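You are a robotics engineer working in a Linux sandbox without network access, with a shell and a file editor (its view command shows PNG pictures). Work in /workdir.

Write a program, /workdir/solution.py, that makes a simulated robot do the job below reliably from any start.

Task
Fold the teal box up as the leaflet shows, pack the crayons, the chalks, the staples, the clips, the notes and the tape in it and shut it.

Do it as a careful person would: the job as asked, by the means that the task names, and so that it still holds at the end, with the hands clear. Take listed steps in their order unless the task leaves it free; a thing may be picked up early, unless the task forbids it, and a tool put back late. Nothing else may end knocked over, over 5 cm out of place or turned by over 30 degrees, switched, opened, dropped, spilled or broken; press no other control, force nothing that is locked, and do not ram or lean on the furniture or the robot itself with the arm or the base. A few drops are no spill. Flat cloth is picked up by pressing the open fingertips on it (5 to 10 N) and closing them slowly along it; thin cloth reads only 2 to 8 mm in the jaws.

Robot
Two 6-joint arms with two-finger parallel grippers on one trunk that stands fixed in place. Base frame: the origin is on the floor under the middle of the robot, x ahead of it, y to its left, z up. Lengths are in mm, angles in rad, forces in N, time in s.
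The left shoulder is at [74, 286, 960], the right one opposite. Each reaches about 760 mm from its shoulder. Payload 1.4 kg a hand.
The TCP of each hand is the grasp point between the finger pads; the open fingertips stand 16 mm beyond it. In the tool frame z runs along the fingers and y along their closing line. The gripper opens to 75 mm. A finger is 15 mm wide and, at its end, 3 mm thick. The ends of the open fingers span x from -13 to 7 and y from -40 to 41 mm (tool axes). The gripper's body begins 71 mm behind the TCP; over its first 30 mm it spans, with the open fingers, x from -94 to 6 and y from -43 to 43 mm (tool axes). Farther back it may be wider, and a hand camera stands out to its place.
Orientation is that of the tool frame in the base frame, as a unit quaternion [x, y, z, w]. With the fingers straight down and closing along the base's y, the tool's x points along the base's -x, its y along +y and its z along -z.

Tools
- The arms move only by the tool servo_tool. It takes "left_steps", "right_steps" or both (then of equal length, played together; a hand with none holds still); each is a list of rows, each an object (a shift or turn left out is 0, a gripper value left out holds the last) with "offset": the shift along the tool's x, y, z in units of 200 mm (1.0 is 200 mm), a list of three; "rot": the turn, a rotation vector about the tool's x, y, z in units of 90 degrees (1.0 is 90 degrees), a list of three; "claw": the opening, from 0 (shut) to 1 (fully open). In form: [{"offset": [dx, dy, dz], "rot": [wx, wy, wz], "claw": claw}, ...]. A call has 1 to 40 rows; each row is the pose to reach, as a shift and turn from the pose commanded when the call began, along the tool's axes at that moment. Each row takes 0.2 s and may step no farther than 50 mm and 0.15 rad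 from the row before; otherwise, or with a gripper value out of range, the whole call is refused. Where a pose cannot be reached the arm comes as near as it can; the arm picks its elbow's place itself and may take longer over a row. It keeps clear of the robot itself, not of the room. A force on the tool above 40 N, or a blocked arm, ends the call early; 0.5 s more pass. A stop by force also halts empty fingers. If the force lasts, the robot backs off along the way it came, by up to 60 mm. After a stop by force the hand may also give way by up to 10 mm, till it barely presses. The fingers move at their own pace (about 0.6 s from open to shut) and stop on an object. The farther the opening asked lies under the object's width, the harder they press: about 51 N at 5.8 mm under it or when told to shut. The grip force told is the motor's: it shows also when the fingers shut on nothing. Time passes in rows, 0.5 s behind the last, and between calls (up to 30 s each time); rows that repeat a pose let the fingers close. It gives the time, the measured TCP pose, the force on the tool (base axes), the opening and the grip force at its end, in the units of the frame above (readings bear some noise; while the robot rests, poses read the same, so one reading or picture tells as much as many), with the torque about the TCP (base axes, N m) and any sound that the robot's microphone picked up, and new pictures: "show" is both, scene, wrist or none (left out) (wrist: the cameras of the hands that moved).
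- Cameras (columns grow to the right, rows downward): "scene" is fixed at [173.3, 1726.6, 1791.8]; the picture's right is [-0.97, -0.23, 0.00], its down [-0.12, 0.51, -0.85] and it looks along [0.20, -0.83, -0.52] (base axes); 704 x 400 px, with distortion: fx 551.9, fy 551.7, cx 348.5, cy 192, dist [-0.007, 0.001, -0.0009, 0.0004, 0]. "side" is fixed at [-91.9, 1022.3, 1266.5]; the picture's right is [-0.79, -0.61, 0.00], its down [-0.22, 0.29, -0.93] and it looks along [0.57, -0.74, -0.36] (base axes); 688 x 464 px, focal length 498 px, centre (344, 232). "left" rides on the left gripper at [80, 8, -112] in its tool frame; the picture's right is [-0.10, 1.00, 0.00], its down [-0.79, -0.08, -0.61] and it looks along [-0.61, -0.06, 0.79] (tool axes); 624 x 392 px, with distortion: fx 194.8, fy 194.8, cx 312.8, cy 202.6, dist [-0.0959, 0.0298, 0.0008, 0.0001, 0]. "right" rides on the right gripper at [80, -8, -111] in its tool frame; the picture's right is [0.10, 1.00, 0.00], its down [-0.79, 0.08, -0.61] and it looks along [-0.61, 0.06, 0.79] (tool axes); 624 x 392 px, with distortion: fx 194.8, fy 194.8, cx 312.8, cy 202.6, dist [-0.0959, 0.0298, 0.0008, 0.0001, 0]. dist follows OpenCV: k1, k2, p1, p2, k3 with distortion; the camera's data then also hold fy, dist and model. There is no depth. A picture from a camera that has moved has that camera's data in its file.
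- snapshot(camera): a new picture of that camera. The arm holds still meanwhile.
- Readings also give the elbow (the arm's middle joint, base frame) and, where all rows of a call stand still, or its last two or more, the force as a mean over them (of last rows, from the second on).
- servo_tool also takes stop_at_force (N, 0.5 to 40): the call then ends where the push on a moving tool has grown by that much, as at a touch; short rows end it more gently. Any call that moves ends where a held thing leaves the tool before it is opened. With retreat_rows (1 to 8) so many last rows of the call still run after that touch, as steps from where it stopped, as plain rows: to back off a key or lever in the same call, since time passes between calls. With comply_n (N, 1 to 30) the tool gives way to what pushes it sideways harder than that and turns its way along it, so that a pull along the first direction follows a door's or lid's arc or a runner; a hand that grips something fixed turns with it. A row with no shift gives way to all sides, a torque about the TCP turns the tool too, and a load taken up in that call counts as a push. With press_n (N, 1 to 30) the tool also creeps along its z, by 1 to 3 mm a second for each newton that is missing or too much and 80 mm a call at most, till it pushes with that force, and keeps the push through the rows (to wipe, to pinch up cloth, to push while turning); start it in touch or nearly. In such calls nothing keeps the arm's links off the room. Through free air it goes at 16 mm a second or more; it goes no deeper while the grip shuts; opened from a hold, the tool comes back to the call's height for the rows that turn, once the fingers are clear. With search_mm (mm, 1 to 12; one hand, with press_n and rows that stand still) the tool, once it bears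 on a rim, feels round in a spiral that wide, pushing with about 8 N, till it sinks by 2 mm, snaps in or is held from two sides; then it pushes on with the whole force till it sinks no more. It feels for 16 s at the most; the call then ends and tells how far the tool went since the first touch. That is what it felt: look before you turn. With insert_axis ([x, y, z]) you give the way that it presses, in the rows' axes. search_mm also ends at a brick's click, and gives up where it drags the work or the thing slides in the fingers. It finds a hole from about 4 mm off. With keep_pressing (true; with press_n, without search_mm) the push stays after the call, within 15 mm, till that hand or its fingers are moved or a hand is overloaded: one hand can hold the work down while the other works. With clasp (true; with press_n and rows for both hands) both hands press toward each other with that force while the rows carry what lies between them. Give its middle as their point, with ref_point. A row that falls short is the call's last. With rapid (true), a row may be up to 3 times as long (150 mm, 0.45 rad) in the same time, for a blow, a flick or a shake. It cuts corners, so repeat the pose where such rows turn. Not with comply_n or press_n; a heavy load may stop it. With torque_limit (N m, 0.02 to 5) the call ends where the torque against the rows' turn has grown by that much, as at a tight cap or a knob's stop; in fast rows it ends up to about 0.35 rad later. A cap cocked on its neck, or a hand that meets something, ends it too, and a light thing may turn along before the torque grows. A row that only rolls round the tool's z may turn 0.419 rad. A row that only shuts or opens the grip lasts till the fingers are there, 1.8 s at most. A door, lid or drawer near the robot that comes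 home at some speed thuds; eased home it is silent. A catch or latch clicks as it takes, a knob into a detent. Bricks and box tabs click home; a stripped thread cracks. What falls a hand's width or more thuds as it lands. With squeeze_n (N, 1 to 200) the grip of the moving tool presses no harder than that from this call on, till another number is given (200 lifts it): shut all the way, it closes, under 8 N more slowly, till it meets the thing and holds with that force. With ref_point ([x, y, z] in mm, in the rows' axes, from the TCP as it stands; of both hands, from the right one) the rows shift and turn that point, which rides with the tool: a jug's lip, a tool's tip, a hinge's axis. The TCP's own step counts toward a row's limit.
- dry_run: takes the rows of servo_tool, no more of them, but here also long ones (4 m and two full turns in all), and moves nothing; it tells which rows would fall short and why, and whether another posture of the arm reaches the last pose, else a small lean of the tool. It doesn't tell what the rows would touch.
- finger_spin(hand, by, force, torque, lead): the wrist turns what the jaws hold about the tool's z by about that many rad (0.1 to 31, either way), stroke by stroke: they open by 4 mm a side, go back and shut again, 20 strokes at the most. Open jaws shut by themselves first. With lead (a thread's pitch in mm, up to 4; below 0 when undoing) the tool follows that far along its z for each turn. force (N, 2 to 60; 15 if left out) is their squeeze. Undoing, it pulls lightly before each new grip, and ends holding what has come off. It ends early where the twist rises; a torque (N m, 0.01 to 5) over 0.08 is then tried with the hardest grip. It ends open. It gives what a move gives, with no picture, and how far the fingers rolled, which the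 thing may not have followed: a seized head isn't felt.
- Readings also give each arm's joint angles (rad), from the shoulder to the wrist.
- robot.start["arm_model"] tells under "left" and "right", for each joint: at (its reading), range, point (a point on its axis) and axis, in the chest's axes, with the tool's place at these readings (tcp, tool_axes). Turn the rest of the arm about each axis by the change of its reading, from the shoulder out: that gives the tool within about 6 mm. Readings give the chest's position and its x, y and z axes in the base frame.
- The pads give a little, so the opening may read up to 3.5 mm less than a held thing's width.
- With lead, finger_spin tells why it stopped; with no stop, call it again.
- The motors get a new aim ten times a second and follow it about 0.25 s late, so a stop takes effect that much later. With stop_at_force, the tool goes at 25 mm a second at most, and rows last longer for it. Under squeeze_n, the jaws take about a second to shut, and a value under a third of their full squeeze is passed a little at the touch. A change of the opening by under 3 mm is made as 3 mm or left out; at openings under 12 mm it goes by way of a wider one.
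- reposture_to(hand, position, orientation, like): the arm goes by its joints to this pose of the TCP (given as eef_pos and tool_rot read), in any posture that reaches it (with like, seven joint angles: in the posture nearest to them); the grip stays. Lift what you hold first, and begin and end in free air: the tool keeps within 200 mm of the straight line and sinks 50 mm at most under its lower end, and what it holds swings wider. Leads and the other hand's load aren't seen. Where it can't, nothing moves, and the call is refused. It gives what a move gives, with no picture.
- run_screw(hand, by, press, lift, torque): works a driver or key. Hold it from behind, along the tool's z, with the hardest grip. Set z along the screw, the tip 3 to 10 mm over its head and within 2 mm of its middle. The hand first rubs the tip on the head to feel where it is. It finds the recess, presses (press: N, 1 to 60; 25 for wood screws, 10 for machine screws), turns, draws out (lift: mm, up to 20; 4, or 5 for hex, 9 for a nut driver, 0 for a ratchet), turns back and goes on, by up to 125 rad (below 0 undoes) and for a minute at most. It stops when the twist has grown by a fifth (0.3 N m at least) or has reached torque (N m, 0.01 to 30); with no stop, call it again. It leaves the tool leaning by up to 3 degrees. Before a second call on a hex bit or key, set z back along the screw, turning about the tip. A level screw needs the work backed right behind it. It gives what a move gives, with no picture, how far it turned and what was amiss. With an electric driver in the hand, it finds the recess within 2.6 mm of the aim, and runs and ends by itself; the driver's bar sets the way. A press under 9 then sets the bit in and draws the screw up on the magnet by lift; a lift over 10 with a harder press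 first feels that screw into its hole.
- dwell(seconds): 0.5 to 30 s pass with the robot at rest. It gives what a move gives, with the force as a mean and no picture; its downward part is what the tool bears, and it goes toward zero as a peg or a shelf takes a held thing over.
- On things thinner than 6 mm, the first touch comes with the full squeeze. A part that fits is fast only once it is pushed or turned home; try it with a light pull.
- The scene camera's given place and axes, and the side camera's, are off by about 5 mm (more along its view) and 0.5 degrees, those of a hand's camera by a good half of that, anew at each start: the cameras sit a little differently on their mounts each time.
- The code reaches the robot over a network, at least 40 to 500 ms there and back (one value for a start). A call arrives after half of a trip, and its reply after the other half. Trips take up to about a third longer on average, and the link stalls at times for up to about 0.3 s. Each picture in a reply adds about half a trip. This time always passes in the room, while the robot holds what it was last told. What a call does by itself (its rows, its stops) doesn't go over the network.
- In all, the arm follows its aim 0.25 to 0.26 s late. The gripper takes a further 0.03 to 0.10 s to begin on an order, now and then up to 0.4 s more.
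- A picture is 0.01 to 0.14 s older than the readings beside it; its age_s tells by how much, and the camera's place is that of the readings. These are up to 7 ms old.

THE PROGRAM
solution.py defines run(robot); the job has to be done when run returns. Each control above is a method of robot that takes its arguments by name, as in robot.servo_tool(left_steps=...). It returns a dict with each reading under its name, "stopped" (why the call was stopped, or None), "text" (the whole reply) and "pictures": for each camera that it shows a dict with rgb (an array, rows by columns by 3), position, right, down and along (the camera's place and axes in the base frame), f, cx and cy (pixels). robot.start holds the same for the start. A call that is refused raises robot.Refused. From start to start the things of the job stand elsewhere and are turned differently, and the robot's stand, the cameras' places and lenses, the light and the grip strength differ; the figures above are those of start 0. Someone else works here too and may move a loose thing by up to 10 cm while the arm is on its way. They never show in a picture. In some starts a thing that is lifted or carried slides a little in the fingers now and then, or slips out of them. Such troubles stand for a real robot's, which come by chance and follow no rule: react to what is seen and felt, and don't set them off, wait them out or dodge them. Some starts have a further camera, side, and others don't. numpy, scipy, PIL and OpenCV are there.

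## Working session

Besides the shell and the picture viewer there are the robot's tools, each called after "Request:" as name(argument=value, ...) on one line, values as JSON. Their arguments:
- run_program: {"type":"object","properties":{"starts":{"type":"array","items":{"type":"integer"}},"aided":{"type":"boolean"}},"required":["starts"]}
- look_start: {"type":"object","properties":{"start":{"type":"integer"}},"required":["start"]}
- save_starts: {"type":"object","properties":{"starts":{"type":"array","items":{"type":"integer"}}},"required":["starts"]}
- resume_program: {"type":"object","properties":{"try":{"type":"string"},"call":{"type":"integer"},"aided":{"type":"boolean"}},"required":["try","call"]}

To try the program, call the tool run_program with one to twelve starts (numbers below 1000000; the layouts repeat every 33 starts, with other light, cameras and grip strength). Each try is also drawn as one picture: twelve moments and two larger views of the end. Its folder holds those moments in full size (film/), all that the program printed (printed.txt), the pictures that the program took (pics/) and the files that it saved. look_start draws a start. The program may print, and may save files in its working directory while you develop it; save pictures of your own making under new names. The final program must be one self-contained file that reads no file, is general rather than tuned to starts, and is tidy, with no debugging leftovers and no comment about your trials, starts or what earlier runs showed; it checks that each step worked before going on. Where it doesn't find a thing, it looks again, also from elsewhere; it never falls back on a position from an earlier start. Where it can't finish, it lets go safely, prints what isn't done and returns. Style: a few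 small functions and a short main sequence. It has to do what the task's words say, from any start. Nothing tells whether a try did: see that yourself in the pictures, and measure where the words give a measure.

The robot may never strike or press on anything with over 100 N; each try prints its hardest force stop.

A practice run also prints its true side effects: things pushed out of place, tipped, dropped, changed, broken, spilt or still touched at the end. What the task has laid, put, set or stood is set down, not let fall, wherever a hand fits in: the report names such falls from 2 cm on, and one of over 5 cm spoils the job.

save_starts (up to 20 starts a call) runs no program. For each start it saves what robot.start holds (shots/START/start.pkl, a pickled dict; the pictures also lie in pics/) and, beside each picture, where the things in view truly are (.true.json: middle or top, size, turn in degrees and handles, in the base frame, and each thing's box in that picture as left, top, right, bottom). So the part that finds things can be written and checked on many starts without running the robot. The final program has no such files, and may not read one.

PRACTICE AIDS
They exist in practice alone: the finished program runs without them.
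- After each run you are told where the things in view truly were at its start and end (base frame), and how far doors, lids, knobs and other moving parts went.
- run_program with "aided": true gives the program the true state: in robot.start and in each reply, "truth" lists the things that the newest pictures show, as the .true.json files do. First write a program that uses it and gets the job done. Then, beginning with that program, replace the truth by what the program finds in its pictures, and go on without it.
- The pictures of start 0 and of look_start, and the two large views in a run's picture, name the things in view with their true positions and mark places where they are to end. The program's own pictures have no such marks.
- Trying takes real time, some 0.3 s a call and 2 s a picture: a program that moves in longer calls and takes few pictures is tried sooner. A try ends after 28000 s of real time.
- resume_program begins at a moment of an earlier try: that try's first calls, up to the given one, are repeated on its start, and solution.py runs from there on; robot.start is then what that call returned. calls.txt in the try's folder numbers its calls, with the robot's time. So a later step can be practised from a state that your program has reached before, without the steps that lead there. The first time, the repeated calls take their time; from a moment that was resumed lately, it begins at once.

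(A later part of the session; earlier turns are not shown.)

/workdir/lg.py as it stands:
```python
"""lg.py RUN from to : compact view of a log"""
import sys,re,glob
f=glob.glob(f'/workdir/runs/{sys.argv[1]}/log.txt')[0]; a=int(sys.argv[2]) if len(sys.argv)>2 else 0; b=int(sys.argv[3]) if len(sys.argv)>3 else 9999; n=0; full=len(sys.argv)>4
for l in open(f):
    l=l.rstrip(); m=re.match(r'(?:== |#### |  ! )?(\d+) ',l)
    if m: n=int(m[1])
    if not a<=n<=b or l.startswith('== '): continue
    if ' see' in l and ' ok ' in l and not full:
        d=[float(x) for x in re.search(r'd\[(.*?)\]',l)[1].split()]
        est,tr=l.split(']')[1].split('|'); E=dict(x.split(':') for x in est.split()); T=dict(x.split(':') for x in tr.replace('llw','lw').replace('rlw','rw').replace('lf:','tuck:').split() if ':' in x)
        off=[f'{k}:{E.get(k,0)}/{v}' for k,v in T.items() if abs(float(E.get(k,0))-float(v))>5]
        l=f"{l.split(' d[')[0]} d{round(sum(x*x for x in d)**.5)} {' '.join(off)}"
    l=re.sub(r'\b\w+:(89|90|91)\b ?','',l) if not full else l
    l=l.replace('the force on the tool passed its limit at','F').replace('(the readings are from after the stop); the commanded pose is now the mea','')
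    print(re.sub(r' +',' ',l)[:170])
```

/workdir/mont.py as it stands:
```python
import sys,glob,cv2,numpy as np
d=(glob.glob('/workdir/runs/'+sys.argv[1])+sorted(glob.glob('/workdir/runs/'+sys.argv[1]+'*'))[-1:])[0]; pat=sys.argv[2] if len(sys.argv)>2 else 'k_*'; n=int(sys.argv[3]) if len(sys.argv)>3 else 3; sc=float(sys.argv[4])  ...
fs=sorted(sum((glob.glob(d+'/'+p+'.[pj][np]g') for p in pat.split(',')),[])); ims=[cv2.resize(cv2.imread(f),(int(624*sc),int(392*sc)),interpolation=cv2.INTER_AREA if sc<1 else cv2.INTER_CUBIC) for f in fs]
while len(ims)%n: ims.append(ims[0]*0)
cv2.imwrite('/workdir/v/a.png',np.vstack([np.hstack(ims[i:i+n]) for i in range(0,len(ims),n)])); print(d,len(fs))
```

```bash
cd /workdir; python3 mont.py 093_start26 'k_674*,k_679*,k_696*,k_704*' 4 0.6; cp v/a.png v/b.png; python3 mont.py 093_start50 'k_798*,k_880*,k_900*' 3 0.8; ls runs/093_start50/pics | tail -30; python3 - <<'E'
import cv2,numpy as np
a=cv2.imread('/workdir/v/a.png');b=cv2.imread('/workdir/v/b.png')
w=max(a.shape[1],b.shape[1])
cv2.imwrite('/workdir/v/a.png',np.vstack([np.pad(i,((0,0),(0,w-i.shape[1]),(0,0))) for i in (b,a)]))
E
```

```text
/workdir/runs/093_start26 4
/workdir/runs/093_start50 3
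951_right.json
951_right.png
955_right.json
955_right.png
958_right.json
958_right.png
962_right.json
962_right.png
966_right.json
966_right.png
969_right.json
969_right.png
972_left.json
972_left.png
976_left.json
976_left.png
979_left.json
979_left.png
983_right.json
983_right.png
986_right.json
986_right.png
989_right.json
989_right.png
993_right.json
993_right.png
996_left.json
996_left.png
999_left.json
999_left.png
```

View /workdir/v/a.png

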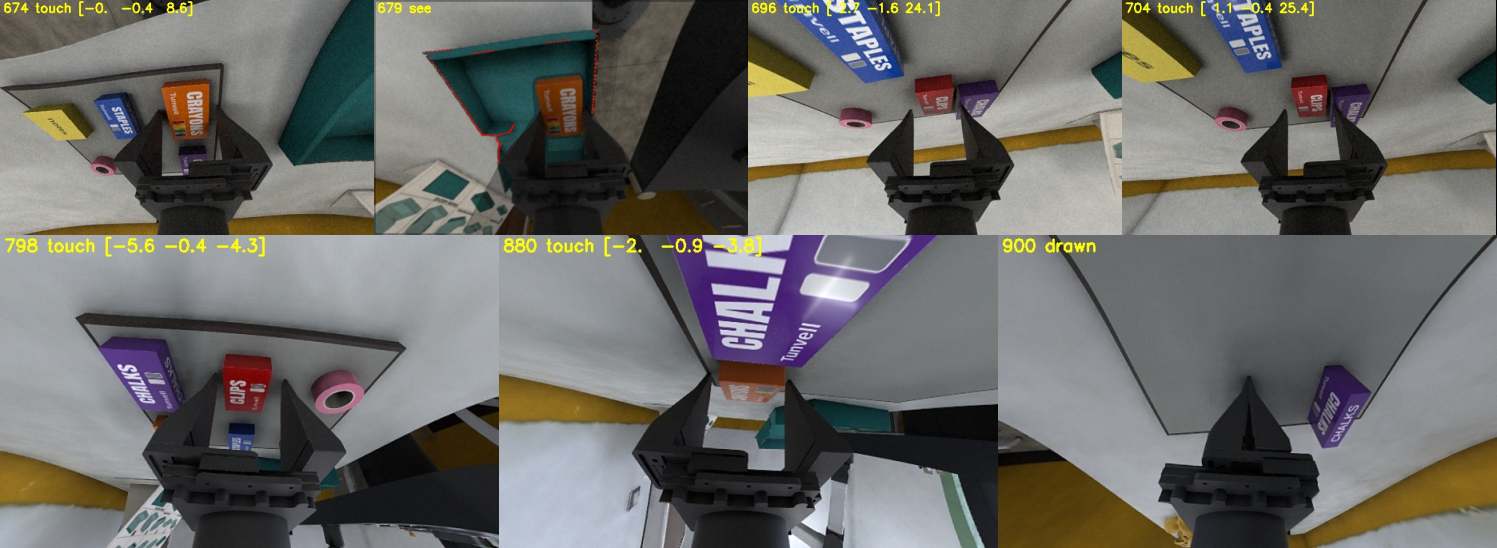

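```bash
cd /workdir; for s in 12 31; do echo "=== $s"; n=$(grep -n "#### .* lock_wall" runs/093_start$s/log.txt | cut -d: -f1); a=$(sed -n ${n}p runs/093_start$s/log.txt | cut -d' ' -f2); python3 lg.py 093_start$s $((a-12)) $((a+110)); done
```

```text
=== 12
278 tip l [-98.1 -82.2 35.8] F [0.2 0.2 7.8] o 2.0 ls:86 lfe:87 fw:68 wt:1 lbe:-31 bw:-1 rfe:87 box 419,297,813 24 t68
283 seel ok 0.88/0.02 d3 lfe:74/86
 evidence 24 by 4
286 seel ok 0.87/0.02 d5 lfe:75/86
 evidence 32 by 83
#### 286 lock_wall
#### 286 roll_flap
 left arrange 1156 -> [392. 299. 127.] [48. 0.] hops [(np.int32(0), 8)]
289 seel ok 0.77/0.02 d8 
296 seel ok 0.78/0.03 d3 
 left choose hold [-0. 55. 3.] cost 35 12
300 seer ok 0.82/0.01 d7 lfe:76/85
306 seel ok 0.85/0.01 d9 
309 roll l [ 19.8 -78.6 62. ] F [-1.4 -7. 2.8] o 54.5 wt:48 iw:11 rfe:94 lfe:94 lbe:-31 box 395,289,741 126 t0
311 roll l [ 19.9 -113.4 56.7] F [-1. -4.6 4.9] o 54.7 wt:28 iw:2 fw:78 rfe:88 lbe:-31 box 395,289,741 126 t0
313 roll l [ 21.9 -104.2 50.1] F [ 1.5 -1.9 8.1] o 54.7 wt:23 iw:2 lbe:-31 box 395,289,741 126 t0
315 roll l [ 25.4 -100.1 22.1] F [ 2.2 -4.8 9.8] o 29.7 wt:29 iw:1 rfe:92 lfe:92 lbe:-31 ls:88 box 395,289,741 126 t0
317 roll l [ 24.7 -89.7 12.2] F [-0.4 -1.5 1.7] o 0.0 wt:32 iw:4 rs:86 lbe:-31 box 395,289,741 126 t0
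323 seer ok 0.81/0.01 d4 lfe:80/88 iw:20/1 wt:16/23 fw:45/51
 evidence 36 by 4
326 seer ok 0.86/0.01 d4 lfe:81/88 iw:20/1 wt:16/23 fw:45/51
 evidence 36 by 7
329 seer ok 0.87/0.01 d2 lfe:81/88 wt:29/23
 evidence 44 by 13
#### 329 roll_flap
 left arrange 50 -> [367. 329. 142.] [31. 0.] hops [(np.int32(0), 3)]
 left choose hold [ 0. 55. 3.] cost 27 12
332 seer ok 0.83/0.00 d2 lfe:81/88
338 seel ok 0.81/0.02 d10 
341 roll l [ 25.8 -45.1 66.4] F [-0.9 -4.5 6.7] o 55.3 wt:28 rs:87 lbe:-31 box 394,289,741 126 t0
343 roll l [ 27.4 -88.9 38.8] F [-0.8 -2.6 -1.7] o 55.1 wt:24 fw:52 rfe:85 lfe:88 lbe:-31 rs:87 box 394,289,741 126 t0
345 roll l [ 30.3 -73.4 23.2] F [-0.8 -4. 0.9] o 55.3 fw:58 wt:26 rfe:86 iw:2 rs:86 lfe:88 lbe:-31 box 394,289,741 126 t0
347 roll l [ 31.6 -90.2 16.5] F [ 0.7 -4.4 9.1] o 30.8 fw:50 wt:38 iw:4 rfe:84 lfe:88 rs:86 lbe:-31 box 394,289,741 126 t0
 ! 348 ['stopped in row 4 (left hand): the held thing left the tool; the commanded pose is now the measured one']
352 roll l [ 29.6 -75.2 30.3] F [ 1.6 0.6 14.6] o 2.2 wt:5 fw:88 iw:-2 rs:86 box 394,286,741 128 t0
358 seer ok 0.84/0.02 d5 lfe:82/88
 evidence 44 by 2
361 seer ok 0.86/0.01 d1 lfe:82/88 wt:28/22
 evidence 44 by 3
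364 seer ok 0.85/0.02 d1 wt:28/22
 evidence 44 by 9
#### 364 roll_flap
 left arrange 40 -> [394. 295. 129.] [40. 0.] hops []
 left choose hold [ 0. 55. 3.] cost 27 13
367 seer ok 0.84/0.01 d3 
373 seel ok 0.80/0.02 d8 
376 roll l [ 28.1 -44.4 66. ] F [-0.3 -3.7 4.5] o 55.3 wt:28 rs:86 lbe:-31 box 394,287,741 128 t0
378 roll l [ 28.6 -86.7 40.7] F [-1.2 -2.8 -0.4] o 55.3 wt:22 fw:52 rfe:85 lfe:88 rs:86 lbe:-31 box 394,287,741 128 t0
380 roll l [ 31.5 -71.3 26.2] F [-1.3 -3.6 -0.1] o 55.3 fw:61 wt:23 rfe:86 iw:1 rs:86 lfe:88 lbe:-31 box 394,287,741 128 t0
382 roll l [ 31. -87.4 18.9] F [ 0.6 -4.4 9.3] o 29.9 fw:55 wt:36 rfe:85 iw:4 lfe:88 rs:86 lbe:-31 box 394,287,741 128 t0
 ! 383 ['stopped in row 4 (left hand): the held thing left the tool; the commanded pose is now the measured one']
387 roll l [ 31.5 -80.7 28. ] F [ 2.5 3.8 14.6] o 2.2 wt:4 iw:-2 rs:86 box 399,288,741 129 t0
393 seer ok 0.79/0.01 d10 wt:27/21
 evidence 44 by 2
396 seer ok 0.86/0.01 d1 wt:27/21
 evidence 44 by 4
=== 31
296 tip l [104. -82.4 27.7] F [1.1 2.4 6.2] o 2.1 rfe:85 rs:87 fw:53 wt:2 rbe:-45 iw:1 bw:-17 lfe:83 box 408,128,800 139 t53
301 seel ok 0.82/0.01 d27 fw:25/19
 evidence 24 by 55
304 seel ok 0.77/0.02 d6 
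 evidence 24 by 169
#### 304 lock_wall
#### 304 roll_flap
 left choose hold [-45. 55. 3.] cost 7 7
308 seer ok 0.76/0.01 d5 
314 seel ok 0.82/0.02 d4 
317 roll l [ 51.9 -42.9 57.6] F [ 0.3 -0.1 0.9] o 55.1 bw:5 rfe:81 rs:87 lbe:-43 ls:85 fw:24 iw:1 box 407,106,741 151 t0
319 roll l [ 55.4 -85.7 32.2] F [0. 0.4 1. ] o 55.1 rfe:81 bw:5 fw:24 iw:1 lbe:-43 ls:85 rs:87 box 407,106,741 151 t0
321 roll l [ 66.4 -69.7 16.5] F [-0.6 -0.6 1.5] o 55.1 rfe:81 bw:5 fw:21 rs:87 lbe:-43 ls:85 iw:1 box 407,106,741 151 t0
323 roll l [ 68.6 -69.5 5.8] F [ 0.7 -3.1 9.8] o 30.4 rfe:81 bw:5 fw:6 rs:87 lbe:-43 ls:85 iw:1 box 407,106,741 151 t0
325 roll l [ 64.1 -71.9 5.9] F [5.9 0.4 8.2] o 2.1 bw:5 fw:15 rs:88 lbe:-43 ls:85 iw:1 box 407,106,741 151 t0
331 seer ok 0.86/0.01 d15 
 evidence 12 by 9
334 seer ok 0.88/0.01 d7 
 evidence 12 by 64
#### 334 roll_flap
 left choose hold [-0. 55. 3.] cost 9 9
337 seer ok 0.82/0.01 d3 
343 seel ok 0.80/0.02 d4 
346 roll l [ 54.1 -40.7 53.9] F [-1.3 0.1 1.5] o 54.6 bw:5 rfe:81 rs:88 fw:16 lid:-2 iw:1 ls:85 box 410,108,741 150 t0
348 roll l [ 54. -84.5 31.9] F [ 1.3 -0.1 0.9] o 54.6 rfe:81 bw:5 fw:16 iw:1 rs:88 lid:-2 ls:85 box 410,108,741 150 t0
350 roll l [ 67.5 -67.3 15.4] F [-0.5 -0.1 0.2] o 54.6 rfe:81 bw:5 rs:88 fw:16 iw:1 lid:-2 ls:85 box 410,108,741 150 t0
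352 roll l [ 72.4 -65.7 3.7] F [ 0.7 -2.2 11.3] o 29.9 rfe:81 bw:5 rs:88 fw:5 iw:1 lid:-2 ls:85 box 410,108,741 150 t0
354 roll l [ 67.9 -71.6 4.3] F [7.6 0.4 9.8] o 2.1 bw:5 fw:15 rs:88 iw:1 lid:-2 ls:85 box 410,107,741 150 t0
360 seer ok 0.86/0.01 d12 
 evidence 20 by 16
363 seer ok 0.89/0.01 d7 
 evidence 12 by 75
#### 363 roll_flap
 left arrange 40 -> [358. 142. 149.] [18. 0.] hops [(np.int32(0), 3)]
367 seel ok 0.92/0.01 d9 
374 seel ok 0.92/0.01 d3 
 left choose hold [-45. 55. 3.] cost 18 14
378 seer ok 0.72/0.01 d4 
384 seel ok 0.76/0.02 d0 
387 roll l [ 55.3 -40.7 57.1] F [-1.3 -1.3 -1. ] o 55.3 bw:5 rfe:81 rs:88 lbe:-43 ls:85 fw:15 iw:1 box 372,143,741 149 t0
389 roll l [ 51.9 -83.5 36.4] F [-0.6 -1.2 -0.1] o 55.3 rfe:81 bw:5 fw:15 lbe:-43 iw:1 ls:85 rs:88 box 372,143,741 149 t0
391 roll l [ 63.2 -65.5 21. ] F [ 0.3 -1.2 2. ] o 55.3 rfe:81 bw:5 fw:15 rs:88 lbe:-43 ls:85 iw:1 box 372,143,741 149 t0
393 roll l [ 75.9 -54.7 4.1] F [ 0.9 -1.2 6. ] o 30.4 rfe:95 bw:5 rs:88 lbe:-43 fw:15 ls:85 iw:1 box 372,143,741 149 t0
395 roll l [ 70.5 -68.1 4. ] F [4.9 0.8 8.2] o 2.5 bw:5 fw:16 lbe:-43 ls:85 box 372,141,741 150 t0
401 seer ok 0.86/0.01 d7 
 evidence 12 by 31
404 seer ok 0.95/0.01 d4 
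 evidence 12 by 61
#### 404 roll_flap
 left choose hold [-45. 55. 3.] cost 13 13
407 seer ok 0.75/0.01 d5 lbe:-36/-43
413 seel ok 0.77/0.02 d3 lbe:-36/-43
```

```bash
cd /workdir; python3 mont.py 093_start12 'k_306*,k_309*,k_311*,k_313*,k_315*,k_317*' 3 0.8; cp v/a.png v/b.png; python3 mont.py 093_start31 'k_296*,k_304*,k_314*,k_317*,k_319*,k_321*' 3 0.8; python3 - <<'E'
import cv2,numpy as np
a=cv2.imread('/workdir/v/a.png');b=cv2.imread('/workdir/v/b.png')
cv2.imwrite('/workdir/v/a.png',np.vstack([b,a]))
E
for s in 33 34 37 42 47 50 63 20 26 28 12 31; do echo "== $s"; awk '/#### .* lock_wall/{f=1} /#### .* fold_back/{f=0} f' runs/093_start$s/log.txt | grep -E "roll l|roll r|rocked|top |click|####|choose" | sed 's/lbe[^ ]* //; s/rbe[^ ]* //; s/ t0$//' | cut -c1-150 | head -11; done
```

```text
/workdir/runs/093_start12 6
/workdir/runs/093_start31 6
== 33
#### 393 lock_wall
#### 393 roll_flap
   left choose hold [-45.  55.   3.] cost 14 11
406 roll l [ 30.3 -69.1  61. ] F [-0.6 -6.8  3.3] o 54.6 wt:47 iw:12 fw:91 rfe:108 ls:82 lfe:98 box 421,265,741 159
408 roll l [  23.9 -105.    48.9] F [-0.9 -5.1  2.9] o 54.9 wt:25 iw:2 fw:81 rfe:89 ls:83 lfe:88 box 421,265,741 159
410 roll l [  24.7 -100.    39.3] F [-0.9 -6.2  6.5] o 54.6 wt:24 fw:91 iw:2 rfe:90 ls:83 lfe:92 box 421,265,741 159
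412 roll l [ 28.3 -93.2  20. ] F [ 3.  -7.  10.9] o 29.1 fw:91 wt:27 iw:2 rfe:96 ls:83 lfe:93 box 421,265,741 159
414 roll l [ 23.1 -80.2   9.2] F [ 1.3 -1.   1.9] o 0.0 fw:90 wt:30 iw:4 rfe:90 ls:84 lfe:92 box 421,264,741 159
#### 426 roll_flap
   left choose hold [-45.  55.   3.] cost 7 7
438 roll l [ 34.1 -55.2  63.1] F [-0.9 -3.6  5.4] o 54.6 wt:29 fw:78 rfe:89 ls:90 rs:90 box 417,261,741 162
== 34
#### 286 lock_wall
#### 286 roll_flap
   left choose hold [-0. 55.  3.] cost 31 12
309 roll l [ 22.5 -72.5  61.1] F [-0.5 -7.3  3.1] o 54.6 wt:48 iw:12 fw:93 rfe:114 lfe:115 ls:83 box 382,303,741 133
311 roll l [  20.5 -112.1   56.6] F [ 0.9 -4.1  5.1] o 54.9 wt:29 iw:2 fw:78 rfe:87 lfe:88 ls:84 box 382,303,741 133
313 roll l [  21.5 -102.8   48.6] F [ 0.4 -4.   6.1] o 54.6 wt:23 iw:2 fw:91 rfe:92 lfe:92 ls:84 box 382,303,741 133
315 roll l [ 25.9 -98.4  20.8] F [ 1.1 -6.2  9.6] o 29.7 fw:91 wt:28 iw:1 rfe:96 lfe:97 ls:84 box 382,303,741 133
317 roll l [ 25.3 -88.4  10.1] F [ 0.9 -0.3  2.9] o 0.0 fw:91 wt:32 rfe:93 iw:4 lfe:92 rs:84 ls:84 box 382,303,741 133
#### 326 roll_flap
   left choose hold [ 0. 55.  3.] cost 26 13
338 roll l [ 27.7 -44.1  64.1] F [-0.3 -4.1  6.2] o 54.9 wt:28 fw:90 rfe:90 rs:85 ls:91 lfe:90 box 381,303,741 134
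== 37
#### 391 lock_wall
#### 391 roll_flap
   left choose hold [-0. 55.  3.] cost 19 10
404 roll l [ 28.7 -73.2  63.4] F [-1.7 -6.9  2.8] o 54.4 wt:44 iw:12 fw:91 rfe:109 lfe:98 ls:82 box 381,319,741 165
406 roll l [  25.3 -104.6   56.4] F [ 0.3 -3.8  6.5] o 54.8 wt:24 iw:2 fw:83 rfe:89 lfe:88 ls:82 box 381,319,741 165
408 roll l [  25.4 -100.6   48.2] F [ 0.3 -5.4  8.7] o 54.4 wt:22 iw:2 fw:91 rfe:91 lfe:92 ls:82 box 381,319,741 165
410 roll l [ 29.8 -94.3  23. ] F [ 1.9 -7.3 13.8] o 29.2 fw:91 wt:28 iw:1 rfe:96 lfe:93 ls:83 box 381,319,741 165
412 roll l [ 26.8 -83.9  11.5] F [ 2.7 -0.5  3.8] o 0.0 fw:90 wt:31 rfe:90 iw:5 lfe:92 rs:87 ls:83 box 381,319,741 165
#### 424 roll_flap
   left choose hold [ 0. 55.  3.] cost 17 12
436 roll l [ 25.1 -56.3  63.9] F [-1.2 -4.5  1.5] o 54.8 iw:11 wt:57 fw:91 rfe:90 rs:91 lfe:90 ls:92 box 382,315,741 165
== 42
#### 330 lock_wall
#### 330 roll_flap
   left choose hold [-45.  55.   3.] cost 21 13
343 roll l [ 32.6 -65.5  60. ] F [-2.3 -6.7  3.9] o 54.7 wt:49 iw:12 fw:91 rfe:94 ls:87 lfe:94 box 446,253,741 153
345 roll l [  31.1 -104.7   54.4] F [ 0.2 -3.7  7.1] o 54.9 wt:29 iw:2 fw:75 rfe:88 ls:87 lfe:88 box 446,253,741 153
347 roll l [ 34.6 -95.8  36.8] F [-0.1 -6.5  5.9] o 54.6 wt:24 fw:90 iw:1 rfe:90 ls:87 lfe:90 box 446,253,741 153
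349 roll l [ 41.  -89.4  15.9] F [ 1.6 -7.2 10.4] o 29.3 fw:91 wt:26 rfe:92 iw:1 ls:87 lfe:92 box 445,253,741 153
351 roll l [ 34.5 -78.3   4.9] F [ 2.7 -0.5  2. ] o 0.0 fw:90 wt:32 rfe:90 iw:4 ls:87 lfe:90 box 445,253,741 153
#### 363 roll_flap
   left choose hold [-45.  55.   3.] cost 11 11
375 roll l [ 34.2 -53.   58.2] F [-3.7 -5.3  1.7] o 54.3 iw:10 wt:66 fw:91 rfe:90 ls:88 rs:88 box 442,253,741 157
== 47
#### 419 lock_wall
#### 419 roll_flap
   left choose hold [-45.  55.   3.] cost 12 7
432 roll l [ 22.5 -68.1  63.4] F [-1.7 -5.7  1.7] o 54.6 wt:42 iw:12 fw:92 rfe:108 ls:83 lfe:110 box 363,279,741 179
434 roll l [ 15.4 -97.3  52.7] F [-0.6 -3.2 10.1] o 54.9 wt:23 iw:2 fw:91 rfe:92 ls:84 lfe:92 box 363,279,741 179
436 roll l [ 15.9 -95.3  54.5] F [-0.6 -5.1 20.3] o 54.3 wt:30 iw:2 fw:91 rfe:95 ls:84 lfe:95 box 363,278,741 179
438 roll l [ 18.6 -81.8  49.2] F [ 0.7 -4.4 32.1] o 28.8 wt:33 iw:2 fw:91 rfe:95 ls:84 lfe:95 box 363,278,741 179
440 roll l [  16.6 -110.    26.8] F [ 1.7 -6.7 10.7] o 0.0 iw:8 wt:84 fw:25 rfe:74 ls:84 lfe:79 box 363,278,741 179
#### 452 roll_flap
   left choose hold [-45.  55.   3.] cost 10 7
464 roll l [ 29.9 -37.7  57.4] F [ 0.6 -7.1 -2.3] o 72.3 iw:1 wt:46 fw:91 rfe:95 ls:83 rs:84 box 360,266,742 -176 t1
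== 50
#### 250 lock_wall
#### 250 roll_flap
   left choose hold [-45.  55.   3.] cost 11 11
273 roll l [ 28.1 -66.3  64. ] F [-2.2 -6.4  3.7] o 54.7 wt:41 iw:12 fw:93 rfe:128 ls:80 lfe:109 box 415,228,741 156
275 roll l [ 31.9 -98.1  55.3] F [-0.8 -4.3  8. ] o 54.7 wt:22 iw:2 fw:86 rfe:89 ls:80 lfe:89 box 415,228,741 156
277 roll l [ 31.7 -91.8  54.9] F [ 2.4 -4.8 20.2] o 54.5 wt:25 iw:2 fw:91 rfe:95 ls:81 lfe:94 box 415,228,741 156
279 roll l [ 39.  -87.5  18.3] F [ 1.3 -8.  11.3] o 29.4 fw:93 wt:23 rfe:115 iw:2 ls:80 lfe:106 box 415,228,741 156
281 roll l [ 36.  -79.3   7. ] F [ 1.4 -2.4  4. ] o 0.0 fw:91 wt:29 rfe:97 iw:5 ls:80 lfe:94 box 415,228,741 156
#### 293 roll_flap
   left choose hold [-45.  55.   3.] cost 10 10
305 roll l [ 31.2 -56.5  64.2] F [-1.7 -3.7  2. ] o 55.1 iw:11 wt:57 fw:91 rfe:90 ls:91 rs:89 box 414,227,741 158
== 63
#### 325 lock_wall
#### 325 roll_flap
   left choose hold [-45.  55.   3.] cost 10 7
338 roll l [ 33.3 -67.6  64. ] F [-0.6 -6.6  3.3] o 54.8 wt:41 iw:12 fw:91 rfe:109 ls:82 lfe:99 box 372,264,741 167
340 roll l [  23.9 -100.5   48.6] F [-1.4 -3.9  1.5] o 55.0 wt:20 iw:2 fw:86 ls:83 rfe:89 lfe:89 box 372,264,741 167
342 roll l [ 24.  -97.5  43.3] F [-0.2 -7.   6.5] o 54.6 wt:21 iw:2 fw:91 rfe:91 ls:83 lfe:92 box 372,264,741 167
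344 roll l [ 24.4 -90.3  25.7] F [ 3.5 -7.1 14.3] o 29.0 wt:24 fw:91 iw:3 rfe:96 ls:83 lfe:93 box 372,264,741 167
346 roll l [ 21.5 -79.2  10.6] F [ 2.8 -0.9  3.1] o 0.0 fw:91 wt:28 iw:5 rfe:90 ls:83 lfe:92 box 372,264,741 167
#### 358 roll_flap
   left choose hold [-45.  55.   3.] cost 12 7
370 roll l [ 24.3 -60.8  64.3] F [-1.1 -3.5  1.7] o 55.0 iw:11 wt:55 fw:91 rfe:90 ls:89 lfe:90 box 372,263,741 169
== 20
#### 286 lock_wall
#### 286 roll_flap
   left choose hold [-45.  55.   3.] cost 23 15
299 roll l [ 32.8 -65.6  60.9] F [-1.7 -6.1  3.8] o 54.6 wt:47 iw:12 fw:91 rfe:104 ls:84 lfe:99 box 417,196,741 141
301 roll l [  31.1 -103.7   46.5] F [ 0.6 -2.5  1.8] o 54.8 wt:26 iw:2 fw:80 rfe:89 ls:84 lfe:88 box 417,196,741 141
303 roll l [ 33.  -97.3  36.2] F [-1.3 -5.3  4.9] o 54.6 wt:23 fw:91 iw:1 rfe:90 ls:84 lfe:91 box 417,196,741 141
305 roll l [ 39.2 -89.6  16.2] F [ 1.1 -7.3 11.1] o 29.4 fw:91 wt:26 rfe:94 iw:1 ls:84 lfe:93 box 417,196,741 141
307 roll l [ 32.4 -81.5   7.5] F [1.8 0.2 1.8] o 0.0 fw:90 wt:28 rfe:90 iw:3 ls:85 lfe:91 box 417,196,741 141
#### 319 roll_flap
   left choose hold [-45.  55.   3.] cost 14 14
331 roll l [ 34.9 -52.   60. ] F [-1.3 -3.6  2.5] o 54.8 iw:11 wt:65 fw:91 rfe:90 ls:88 rs:89 box 413,196,741 144
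== 26
#### 286 lock_wall
#### 286 roll_flap
   left choose hold [45. 55.  3.] cost 30 28
309 roll l [ 20.9 -63.9  65.4] F [ 0.7 -5.5  3.3] o 54.9 wt:48 iw:12 fw:92 rfe:112 rs:83 lfe:108 box 482,249,741 -124
311 roll l [ 22.7 -76.9  51.9] F [-0.3 -0.8  7.4] o 55.4 wt:80 iw:10 fw:91 rfe:96 rs:88 lfe:97 box 482,249,741 -124
313 roll l [ 21.9 -71.8  43.7] F [-0.8 -3.3 11.1] o 55.2 wt:99 fw:91 iw:17 rfe:93 rs:91 lfe:93 box 482,249,741 -124
315 roll l [ 23.  -62.2   9.4] F [-0.7  1.1  8. ] o 30.1 iw:70 fw:88 wt:90 rfe:90 rs:91 lfe:90 box 480,250,741 -124
317 roll l [ 20.  -66.6   9.9] F [-0.1  1.7  0.2] o 8.7 fw:90 iw:105 wt:76 rfe:90 rs:91 lfe:90 box 480,250,741 -124
  ! 322 ['heard: click, click']
324 rocked l [ 14.8 -70.6   7.5] F [-1.9 -0.4 15.4] o 9.0 fw:90 iw:100 wt:80 rfe:90 lfe:90 rs:91 ls:91 box 478,253,741 -123
   left choose 0
== 28
#### 390 lock_wall
#### 390 roll_flap
   left choose hold [-45.  55.   3.] cost 11 11
403 roll l [ 32.1 -65.   63.4] F [-1.4 -6.1  4.2] o 54.6 wt:43 iw:12 fw:91 rfe:108 ls:81 lfe:97 box 395,233,741 161
405 roll l [ 32.5 -99.1  52.8] F [-0.3 -2.1  3.4] o 54.9 wt:22 iw:2 fw:83 rfe:89 ls:81 lfe:88 box 395,233,741 161
407 roll l [ 35.1 -94.9  40.5] F [ 0.2 -6.2  7. ] o 54.6 wt:21 fw:91 iw:2 rfe:90 ls:82 lfe:92 box 395,233,741 161
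409 roll l [ 40.5 -86.8  18.6] F [ 0.9 -7.8 12.6] o 29.1 fw:91 wt:24 rfe:99 iw:1 ls:82 lfe:94 box 395,233,741 162
411 roll l [ 35.1 -76.2   5.8] F [ 2.3 -1.4  1.6] o 0.0 fw:90 wt:29 rfe:90 iw:4 ls:82 lfe:93 box 395,232,741 162
#### 423 roll_flap
   left choose hold [-45.  55.   3.] cost 10 7
435 roll l [ 30.5 -59.7  62.9] F [-3.  -4.4  2.7] o 55.2 iw:11 wt:52 fw:91 rfe:90 ls:86 lfe:92 box 390,230,741 166
== 12
#### 286 lock_wall
#### 286 roll_flap
   left choose hold [-0. 55.  3.] cost 35 12
309 roll l [ 19.8 -78.6  62. ] F [-1.4 -7.   2.8] o 54.5 wt:48 iw:11 fw:91 rfe:94 lfe:94 ls:89 box 395,289,741 126
311 roll l [  19.9 -113.4   56.7] F [-1.  -4.6  4.9] o 54.7 wt:28 iw:2 fw:78 rfe:88 lfe:89 ls:89 box 395,289,741 126
313 roll l [  21.9 -104.2   50.1] F [ 1.5 -1.9  8.1] o 54.7 wt:23 iw:2 fw:90 rfe:91 lfe:90 ls:89 box 395,289,741 126
315 roll l [  25.4 -100.1   22.1] F [ 2.2 -4.8  9.8] o 29.7 fw:91 wt:29 iw:1 rfe:92 lfe:92 ls:88 box 395,289,741 126
317 roll l [ 24.7 -89.7  12.2] F [-0.4 -1.5  1.7] o 0.0 fw:91 wt:32 rfe:91 iw:4 lfe:90 rs:86 box 395,289,741 126
#### 329 roll_flap
   left choose hold [ 0. 55.  3.] cost 27 12
341 roll l [ 25.8 -45.1  66.4] F [-0.9 -4.5  6.7] o 55.3 wt:28 fw:90 rfe:90 rs:87 lfe:90 box 394,289,741 126
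== 31
#### 304 lock_wall
#### 304 roll_flap
   left choose hold [-45.  55.   3.] cost 7 7
317 roll l [ 51.9 -42.9  57.6] F [ 0.3 -0.1  0.9] o 55.1 bw:5 rfe:81 rs:87 ls:85 fw:24 iw:1 box 407,106,741 151
319 roll l [ 55.4 -85.7  32.2] F [0.  0.4 1. ] o 55.1 rfe:81 bw:5 fw:24 iw:1 ls:85 rs:87 box 407,106,741 151
321 roll l [ 66.4 -69.7  16.5] F [-0.6 -0.6  1.5] o 55.1 rfe:81 bw:5 fw:21 rs:87 ls:85 iw:1 box 407,106,741 151
323 roll l [ 68.6 -69.5   5.8] F [ 0.7 -3.1  9.8] o 30.4 rfe:81 bw:5 fw:6 rs:87 ls:85 iw:1 box 407,106,741 151
325 roll l [ 64.1 -71.9   5.9] F [5.9 0.4 8.2] o 2.1 rfe:91 bw:5 fw:15 rs:88 ls:85 iw:1 box 407,106,741 151
#### 334 roll_flap
   left choose hold [-0. 55.  3.] cost 9 9
346 roll l [ 54.1 -40.7  53.9] F [-1.3  0.1  1.5] o 54.6 bw:5 rfe:81 rs:88 fw:16 lid:-2 iw:1 ls:85 box 410,108,741 150
```

View /workdir/v/a.png

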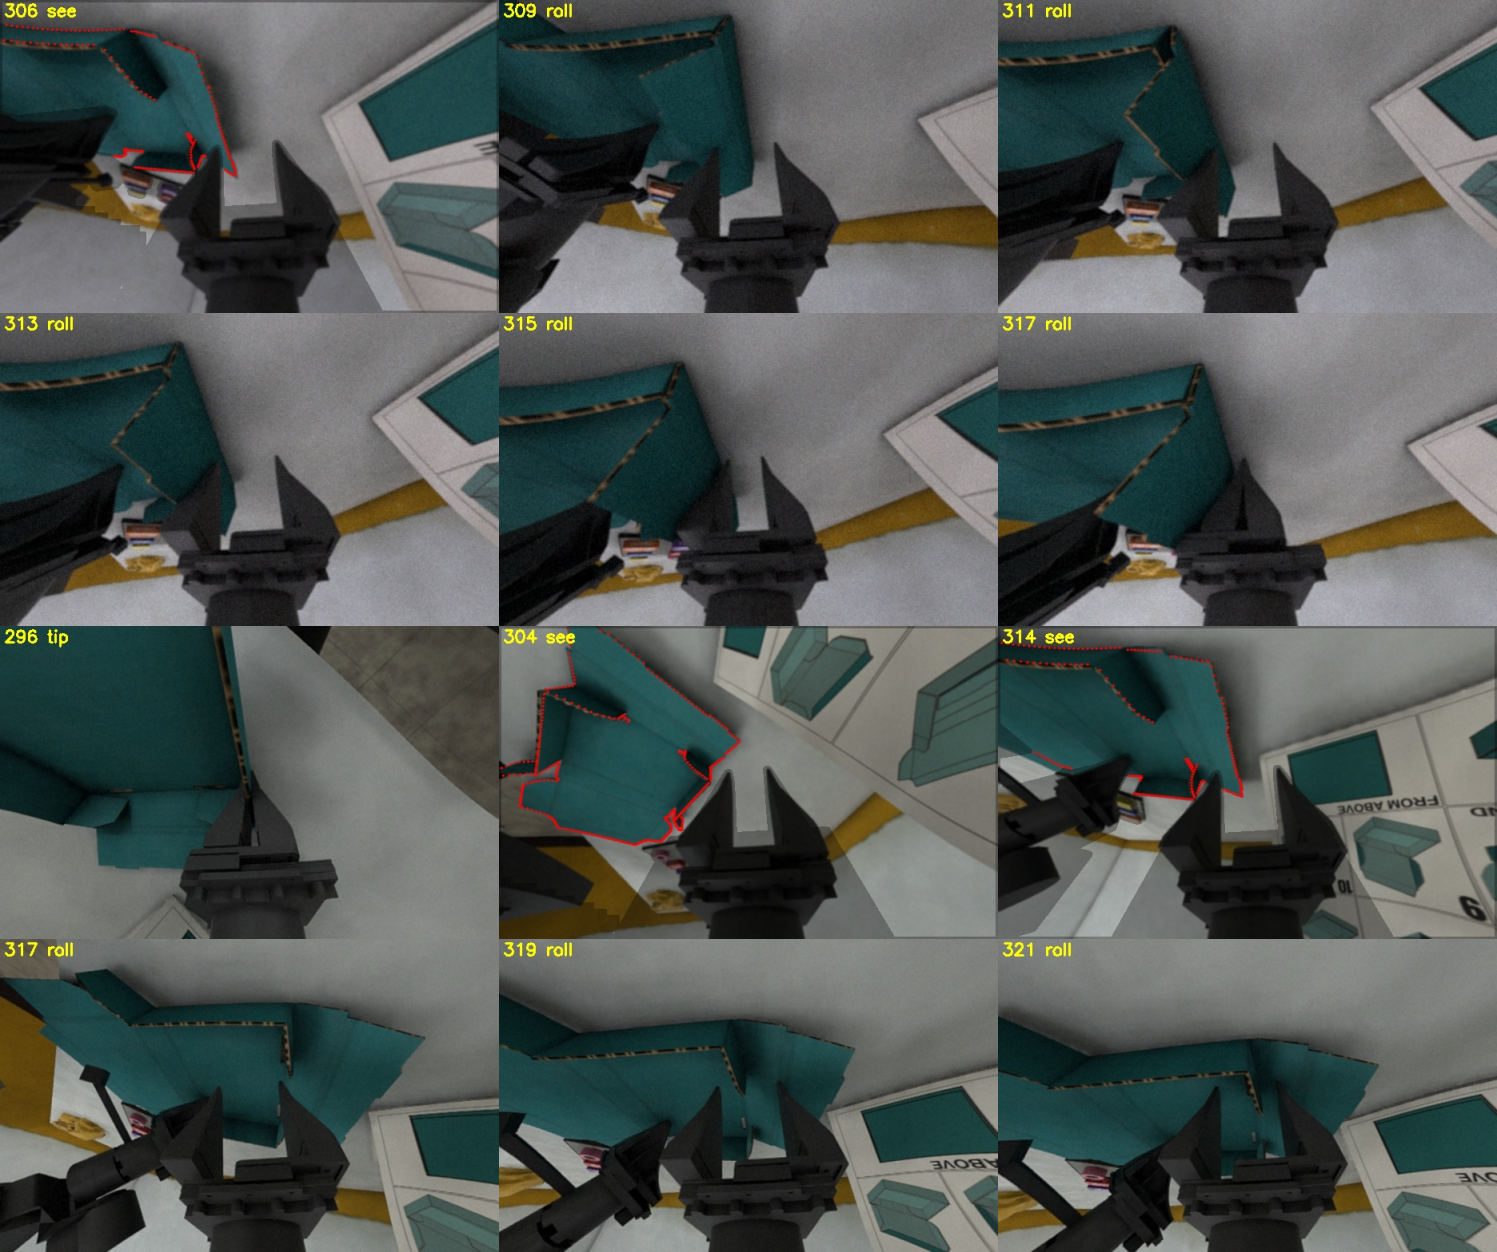

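```bash
cd /workdir; cat > rl.py <<'E'
import sys,re
for s in sys.argv[1:]:
    print('==',s); f=0; row=[]
    for l in open(f'runs/{s}/log.txt'):
        if re.match(r'#### \d+ lock_wall',l): f=1
        if re.match(r'#### \d+ fold_back',l): break
        if not f: continue
        m=re.match(r'(\d+) (roll|rocked|top) [lr] \[(.*?)\] F \[(.*?)\] o (\S+) (.*)',l)
        if l.startswith('####') and row: print(' | '.join(row)); row=[]
        if 'click' in l: row.append('CLICK')
        if m:
            p=[float(x) for x in m[3].split()];F=[float(x) for x in m[4].split()];A=dict(x.split(':') for x in m[6].split() if ':' in x)
            row.append(f"{m[2][:3] if m[2]!='roll' else ''}{p[1]:.0f},{p[2]:.0f} F{F[1]:.0f},{F[2]:.0f} {A.get('fw','-')}/{A.get('wt',0)}/{A.get('iw',0)} e{max(int(A.get('lfe',0)),int(A.get('rfe',0)))} s{min(int(A.get('ls',99)),int(A.get('rs',99)))}")
    print(' | '.join(row))
E
python3 rl.py 093_start{33,34,37,42,47,50,63,20,26,28,12}
```

```text
== 093_start33
-69,61 F-7,3 91/47/12 e108 s82 | -105,49 F-5,3 81/25/2 e89 s83 | -100,39 F-6,6 91/24/2 e92 s83 | -93,20 F-7,11 91/27/2 e96 s83 | -80,9 F-1,2 90/30/4 e92 s84
-55,63 F-4,5 78/29/0 e89 s90 | -86,38 F-2,0 51/25/0 e87 s90 | -72,22 F-2,0 59/26/2 e88 s90 | -87,16 F-5,13 54/40/4 e87 s90 | -75,27 F2,20 88/9/-6 e89 s82
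-52,61 F-2,4 84/26/1 e88 s82 | -88,38 F-1,-0 51/25/1 e87 s82 | -73,24 F-1,1 60/26/1 e84 s82 | -85,17 F-6,11 60/32/2 e84 s82 | -81,24 F2,18 90/8/-4 e90 s82
-52,62 F-3,3 85/27/1 e88 s82 | -87,38 F-1,0 51/24/1 e86 s82 | -74,25 F-2,1 60/26/2 e83 s82 | -86,17 F-4,12 60/33/2 e83 s82 | -79,24 F1,17 90/10/-4 e90 s80
-52,62 F-4,2 81/29/0 e88 s84 | -86,38 F-2,-2 51/25/0 e85 s84 | -72,24 F-2,-1 58/26/2 e84 s84 | -87,14 F-6,11 54/37/3 e83 s84 | -82,23 F2,15 77/16/-2 e86 s78
-55,62 F-4,3 80/24/0 e88 s86 | -88,37 F-1,1 52/21/0 e84 s86 | -72,22 F-1,1 61/23/2 e86 s86 | -87,16 F-5,13 55/36/3 e85 s86 | -77,24 F1,22 84/9/-3 e88 s78
-56,62 F-3,3 91/57/11 e94 s86 | -79,49 F-0,7 88/86/9 e90 s89 | -67,35 F-1,8 91/98/19 e90 s90 | -60,7 F-1,5 88/97/53 e90 s90 | -72,7 F1,3 90/71/109 e90 s90 | roc-70,7 F-0,16 90/79/101 e90 s90 | CLICK | top-64,51 F0,20 89/88/91 e90 s90
== 093_start34
-72,61 F-7,3 93/48/12 e115 s83 | -112,57 F-4,5 78/29/2 e88 s84 | -103,49 F-4,6 91/23/2 e92 s84 | -98,21 F-6,10 91/28/1 e97 s84 | -88,10 F-0,3 91/32/4 e93 s84
-44,64 F-4,6 90/28/0 e90 s85 | -91,40 F-2,-0 51/24/0 e88 s85 | -72,24 F-3,0 58/26/2 e88 s85 | -86,16 F-4,9 53/36/4 e88 s85 | -80,26 F4,14 90/7/-3 e90 s85
-51,64 F-3,2 82/28/0 e89 s85 | -90,42 F-2,-1 51/23/0 e87 s85 | -74,28 F-1,0 58/25/2 e88 s85 | -76,14 F-3,8 68/25/1 e88 s85 | -78,18 F2,9 86/6/-7 e89 s85
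-50,64 F-3,3 83/27/0 e89 s86 | -90,43 F-1,-1 51/22/0 e87 s86 | -74,28 F-3,0 59/24/2 e87 s85 | -77,15 F-4,8 68/24/1 e88 s85 | -78,19 F2,9 87/5/-6 e89 s85
-51,64 F-3,3 83/26/0 e89 s86 | -91,42 F-1,0 51/21/0 e86 s86 | -73,27 F-4,-1 61/23/2 e87 s85 | -78,15 F-4,7 68/24/2 e88 s85 | -79,19 F1,9 86/6/-6 e89 s85
-63,65 F-5,3 91/53/11 e93 s86 | -77,50 F1,6 86/80/10 e90 s88 | -74,39 F-2,10 91/98/17 e90 s90 | -61,16 F-2,7 90/98/48 e90 s90 | -72,16 F1,8 90/70/110 e90 s90 | CLICK | roc-69,5 F0,12 90/80/100 e90 s90 | top-66,48 F-1,18 89/85/94 e90 s90
== 093_start37
-73,63 F-7,3 91/44/12 e109 s82 | -105,56 F-4,6 83/24/2 e89 s82 | -101,48 F-5,9 91/22/2 e92 s82 | -94,23 F-7,14 91/28/1 e96 s83 | -84,12 F-0,4 90/31/5 e92 s83
-56,64 F-4,2 91/57/11 e90 s91 | -81,48 F-1,3 75/95/10 e89 s91 | -79,49 F-3,14 76/94/14 e90 s91 | -65,32 F-1,10 89/96/55 e90 s92 | -74,7 F2,1 90/73/107 e90 s92 | CLICK | roc-69,5 F-2,14 90/80/100 e90 s92 | top-66,50 F-0,21 89/87/92 e90 s92
== 093_start42
-66,60 F-7,4 91/49/12 e94 s87 | -105,54 F-4,7 75/29/2 e88 s87 | -96,37 F-6,6 90/24/1 e90 s87 | -89,16 F-7,10 91/26/1 e92 s87 | -78,5 F-0,2 90/32/4 e90 s87
-53,58 F-5,2 91/66/10 e90 s88 | -79,53 F-1,8 61/99/10 e88 s90 | -77,54 F-2,16 61/97/14 e92 s90 | -67,43 F0,32 65/81/35 e98 s91 | -67,48 F4,29 60/85/31 e92 s91
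-31,58 F-7,-1 90/54/16 e90 s91 | -37,30 F-1,2 90/88/23 e90 s91 | -41,19 F-1,2 89/98/33 e90 s91 | -47,4 F2,5 89/98/57 e90 s91 | -61,5 F4,1 90/71/109 e90 s91 | CLICK | roc-66,5 F-2,14 90/81/100 e90 s91 | top-67,48 F1,19 89/87/92 e90 s91
== 093_start47
-68,63 F-6,2 92/42/12 e110 s83 | -97,53 F-3,10 91/23/2 e92 s84 | -95,54 F-5,20 91/30/2 e95 s84 | -82,49 F-4,32 91/33/2 e95 s84 | -110,27 F-7,11 25/84/8 e79 s84
-38,57 F-7,-2 91/46/1 e95 s83 | -57,42 F-6,11 65/81/10 e85 s84 | -61,33 F-2,11 60/96/15 e88 s90 | -63,30 F-1,26 63/33/90 e88 s90 | -67,30 F2,26 60/31/92 e88 s90
-36,59 F-7,-2 90/42/50 e90 s90 | -48,30 F-2,0 79/62/57 e89 s90 | -52,27 F0,4 79/56/72 e89 s90 | -54,7 F1,2 88/77/78 e90 s90 | -65,7 F2,3 90/71/109 e90 s90 | CLICK | roc-67,2 F1,10 90/80/100 e90 s90 | top-64,51 F0,19 89/87/92 e90 s90
== 093_start50
-66,64 F-6,4 93/41/12 e128 s80 | -98,55 F-4,8 86/22/2 e89 s80 | -92,55 F-5,20 91/25/2 e95 s81 | -88,18 F-8,11 93/23/2 e115 s80 | -79,7 F-2,4 91/29/5 e97 s80
-56,64 F-4,2 91/57/11 e90 s89 | -76,48 F0,4 84/91/10 e89 s89 | -68,35 F-1,5 90/97/24 e90 s90
-36,59 F-8,-1 90/56/30 e90 s90 | -41,32 F-3,2 88/76/37 e90 s90 | -42,20 F-0,2 85/83/47 e89 s90 | -48,5 F1,4 88/96/58 e90 s90 | -65,6 F2,1 90/72/108 e90 s90 | CLICK | roc-63,7 F-1,12 90/80/100 e90 s90 | top-67,46 F-0,18 90/87/92 e90 s90
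== 093_start63
-68,64 F-7,3 91/41/12 e109 s82 | -100,49 F-4,2 86/20/2 e89 s83 | -98,43 F-7,6 91/21/2 e92 s83 | -90,26 F-7,14 91/24/3 e96 s83 | -79,11 F-1,3 91/28/5 e92 s83
-61,64 F-4,2 91/55/11 e90 s89 | -84,55 F-2,7 91/66/8 e90 s89 | -80,44 F-2,11 91/98/12 e90 s90 | -61,13 F-1,7 90/98/51 e90 s90 | -73,14 F1,5 90/70/111 e90 s90 | CLICK | roc-68,6 F-1,14 90/80/101 e90 s90 | top-63,49 F0,18 89/88/91 e90 s90
== 093_start20
-66,61 F-6,4 91/47/12 e104 s84 | -104,46 F-2,2 80/26/2 e89 s84 | -97,36 F-5,5 91/23/1 e91 s84 | -90,16 F-7,11 91/26/1 e94 s84 | -82,8 F0,2 90/28/3 e91 s85
-52,60 F-4,2 91/65/11 e90 s88 | -79,53 F-2,9 62/99/11 e88 s90 | -77,53 F-3,17 63/94/17 e92 s90 | -68,43 F-0,33 67/76/41 e95 s91 | -73,46 F4,30 63/88/26 e88 s91
-37,57 F-10,-2 90/53/19 e90 s91 | -42,30 F-3,2 90/84/27 e90 s91 | -43,16 F-1,1 88/96/33 e90 s91 | -51,3 F-1,5 89/98/58 e90 s91 | -65,4 F3,1 90/71/109 e90 s91 | CLICK | roc-64,3 F-2,14 90/80/101 e90 s91 | top-65,48 F0,19 89/86/93 e90 s91
== 093_start26
-64,65 F-6,3 92/48/12 e112 s83 | -77,52 F-1,7 91/80/10 e97 s88 | -72,44 F-3,11 91/99/17 e93 s91 | -62,9 F1,8 88/90/70 e90 s91 | -67,10 F2,0 90/76/105 e90 s91 | CLICK | roc-71,8 F-0,15 90/80/100 e90 s91 | top-67,50 F-1,21 89/87/92 e90 s91
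== 093_start28
-65,63 F-6,4 91/43/12 e108 s81 | -99,53 F-2,3 83/22/2 e89 s81 | -95,40 F-6,7 91/21/2 e92 s82 | -87,19 F-8,13 91/24/1 e99 s82 | -76,6 F-1,2 90/29/4 e93 s82
-60,63 F-4,3 91/52/11 e92 s86 | -86,56 F-2,10 91/49/5 e91 s87 | -81,46 F-4,14 91/98/8 e91 s90 | -67,41 F-3,29 91/99/14 e90 s90 | -65,41 F2,27 91/99/26 e90 s90 | roc-61,23 F-1,26 90/98/57 e90 s91
-41,60 F-10,-1 90/58/32 e90 s91 | -50,31 F-3,2 88/74/38 e90 s91 | -52,20 F-0,-0 85/84/43 e89 s91 | -58,7 F-1,4 87/77/74 e90 s91 | -70,6 F1,1 90/71/109 e90 s91 | CLICK | roc-66,3 F-0,12 90/81/100 e90 s91 | top-67,48 F-1,17 89/87/92 e90 s91
== 093_start12
-79,62 F-7,3 91/48/11 e94 s89 | -113,57 F-5,5 78/28/2 e89 s89 | -104,50 F-2,8 90/23/2 e91 s89 | -100,22 F-5,10 91/29/1 e92 s88 | -90,12 F-2,2 91/32/4 e91 s86
-45,66 F-4,7 90/28/0 e90 s87 | -89,39 F-3,-2 52/24/0 e88 s87 | -73,23 F-4,1 58/26/2 e88 s86 | -90,16 F-4,9 50/38/4 e88 s86 | -75,30 F1,15 88/5/-2 e90 s86
-44,66 F-4,4 90/28/0 e90 s86 | -87,41 F-3,-0 52/22/0 e88 s86 | -71,26 F-4,-0 61/23/1 e88 s86 | -87,19 F-4,9 55/36/4 e88 s86 | -81,28 F4,15 90/4/-2 e90 s86
-48,60 F-4,3 90/25/0 e90 s87 | -90,38 F-3,-1 52/25/0 e87 s87 | -75,23 F-4,1 57/28/2 e88 s87 | -92,15 F-5,10 48/41/4 e87 s86 | -80,29 F2,15 86/7/-5 e89 s86
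-44,65 F-4,6 90/28/0 e90 s86 | -89,37 F-2,-0 52/24/0 e86 s87 | -72,22 F-4,0 59/26/2 e87 s86 | -88,15 F-6,8 52/37/3 e86 s86 | -78,26 F4,14 86/7/-5 e89 s86
-45,66 F-4,7 90/28/0 e90 s86 | -90,37 F-2,-1 52/24/0 e85 s86 | -74,23 F-4,1 58/26/1 e86 s86 | -91,16 F-5,9 49/39/4 e84 s86 | -78,29 F1,16 88/8/-3 e89 s86
-45,66 F-4,6 90/28/0 e91 s86 | -88,38 F-3,0 52/24/0 e84 s86 | -75,22 F-4,0 57/27/2 e85 s86 | -91,14 F-4,9 48/40/4 e83 s86 | -79,27 F3,15 90/5/-2 e90 s85
-49,60 F-5,3 90/24/0 e91 s85 | -88,37 F-3,-0 52/24/0 e83 s85 | -73,23 F0,0 59/25/2 e85 s85 | -91,16 F-5,9 50/40/4 e83 s85 | -86,29 F3,15 90/8/-3 e90 s85
```

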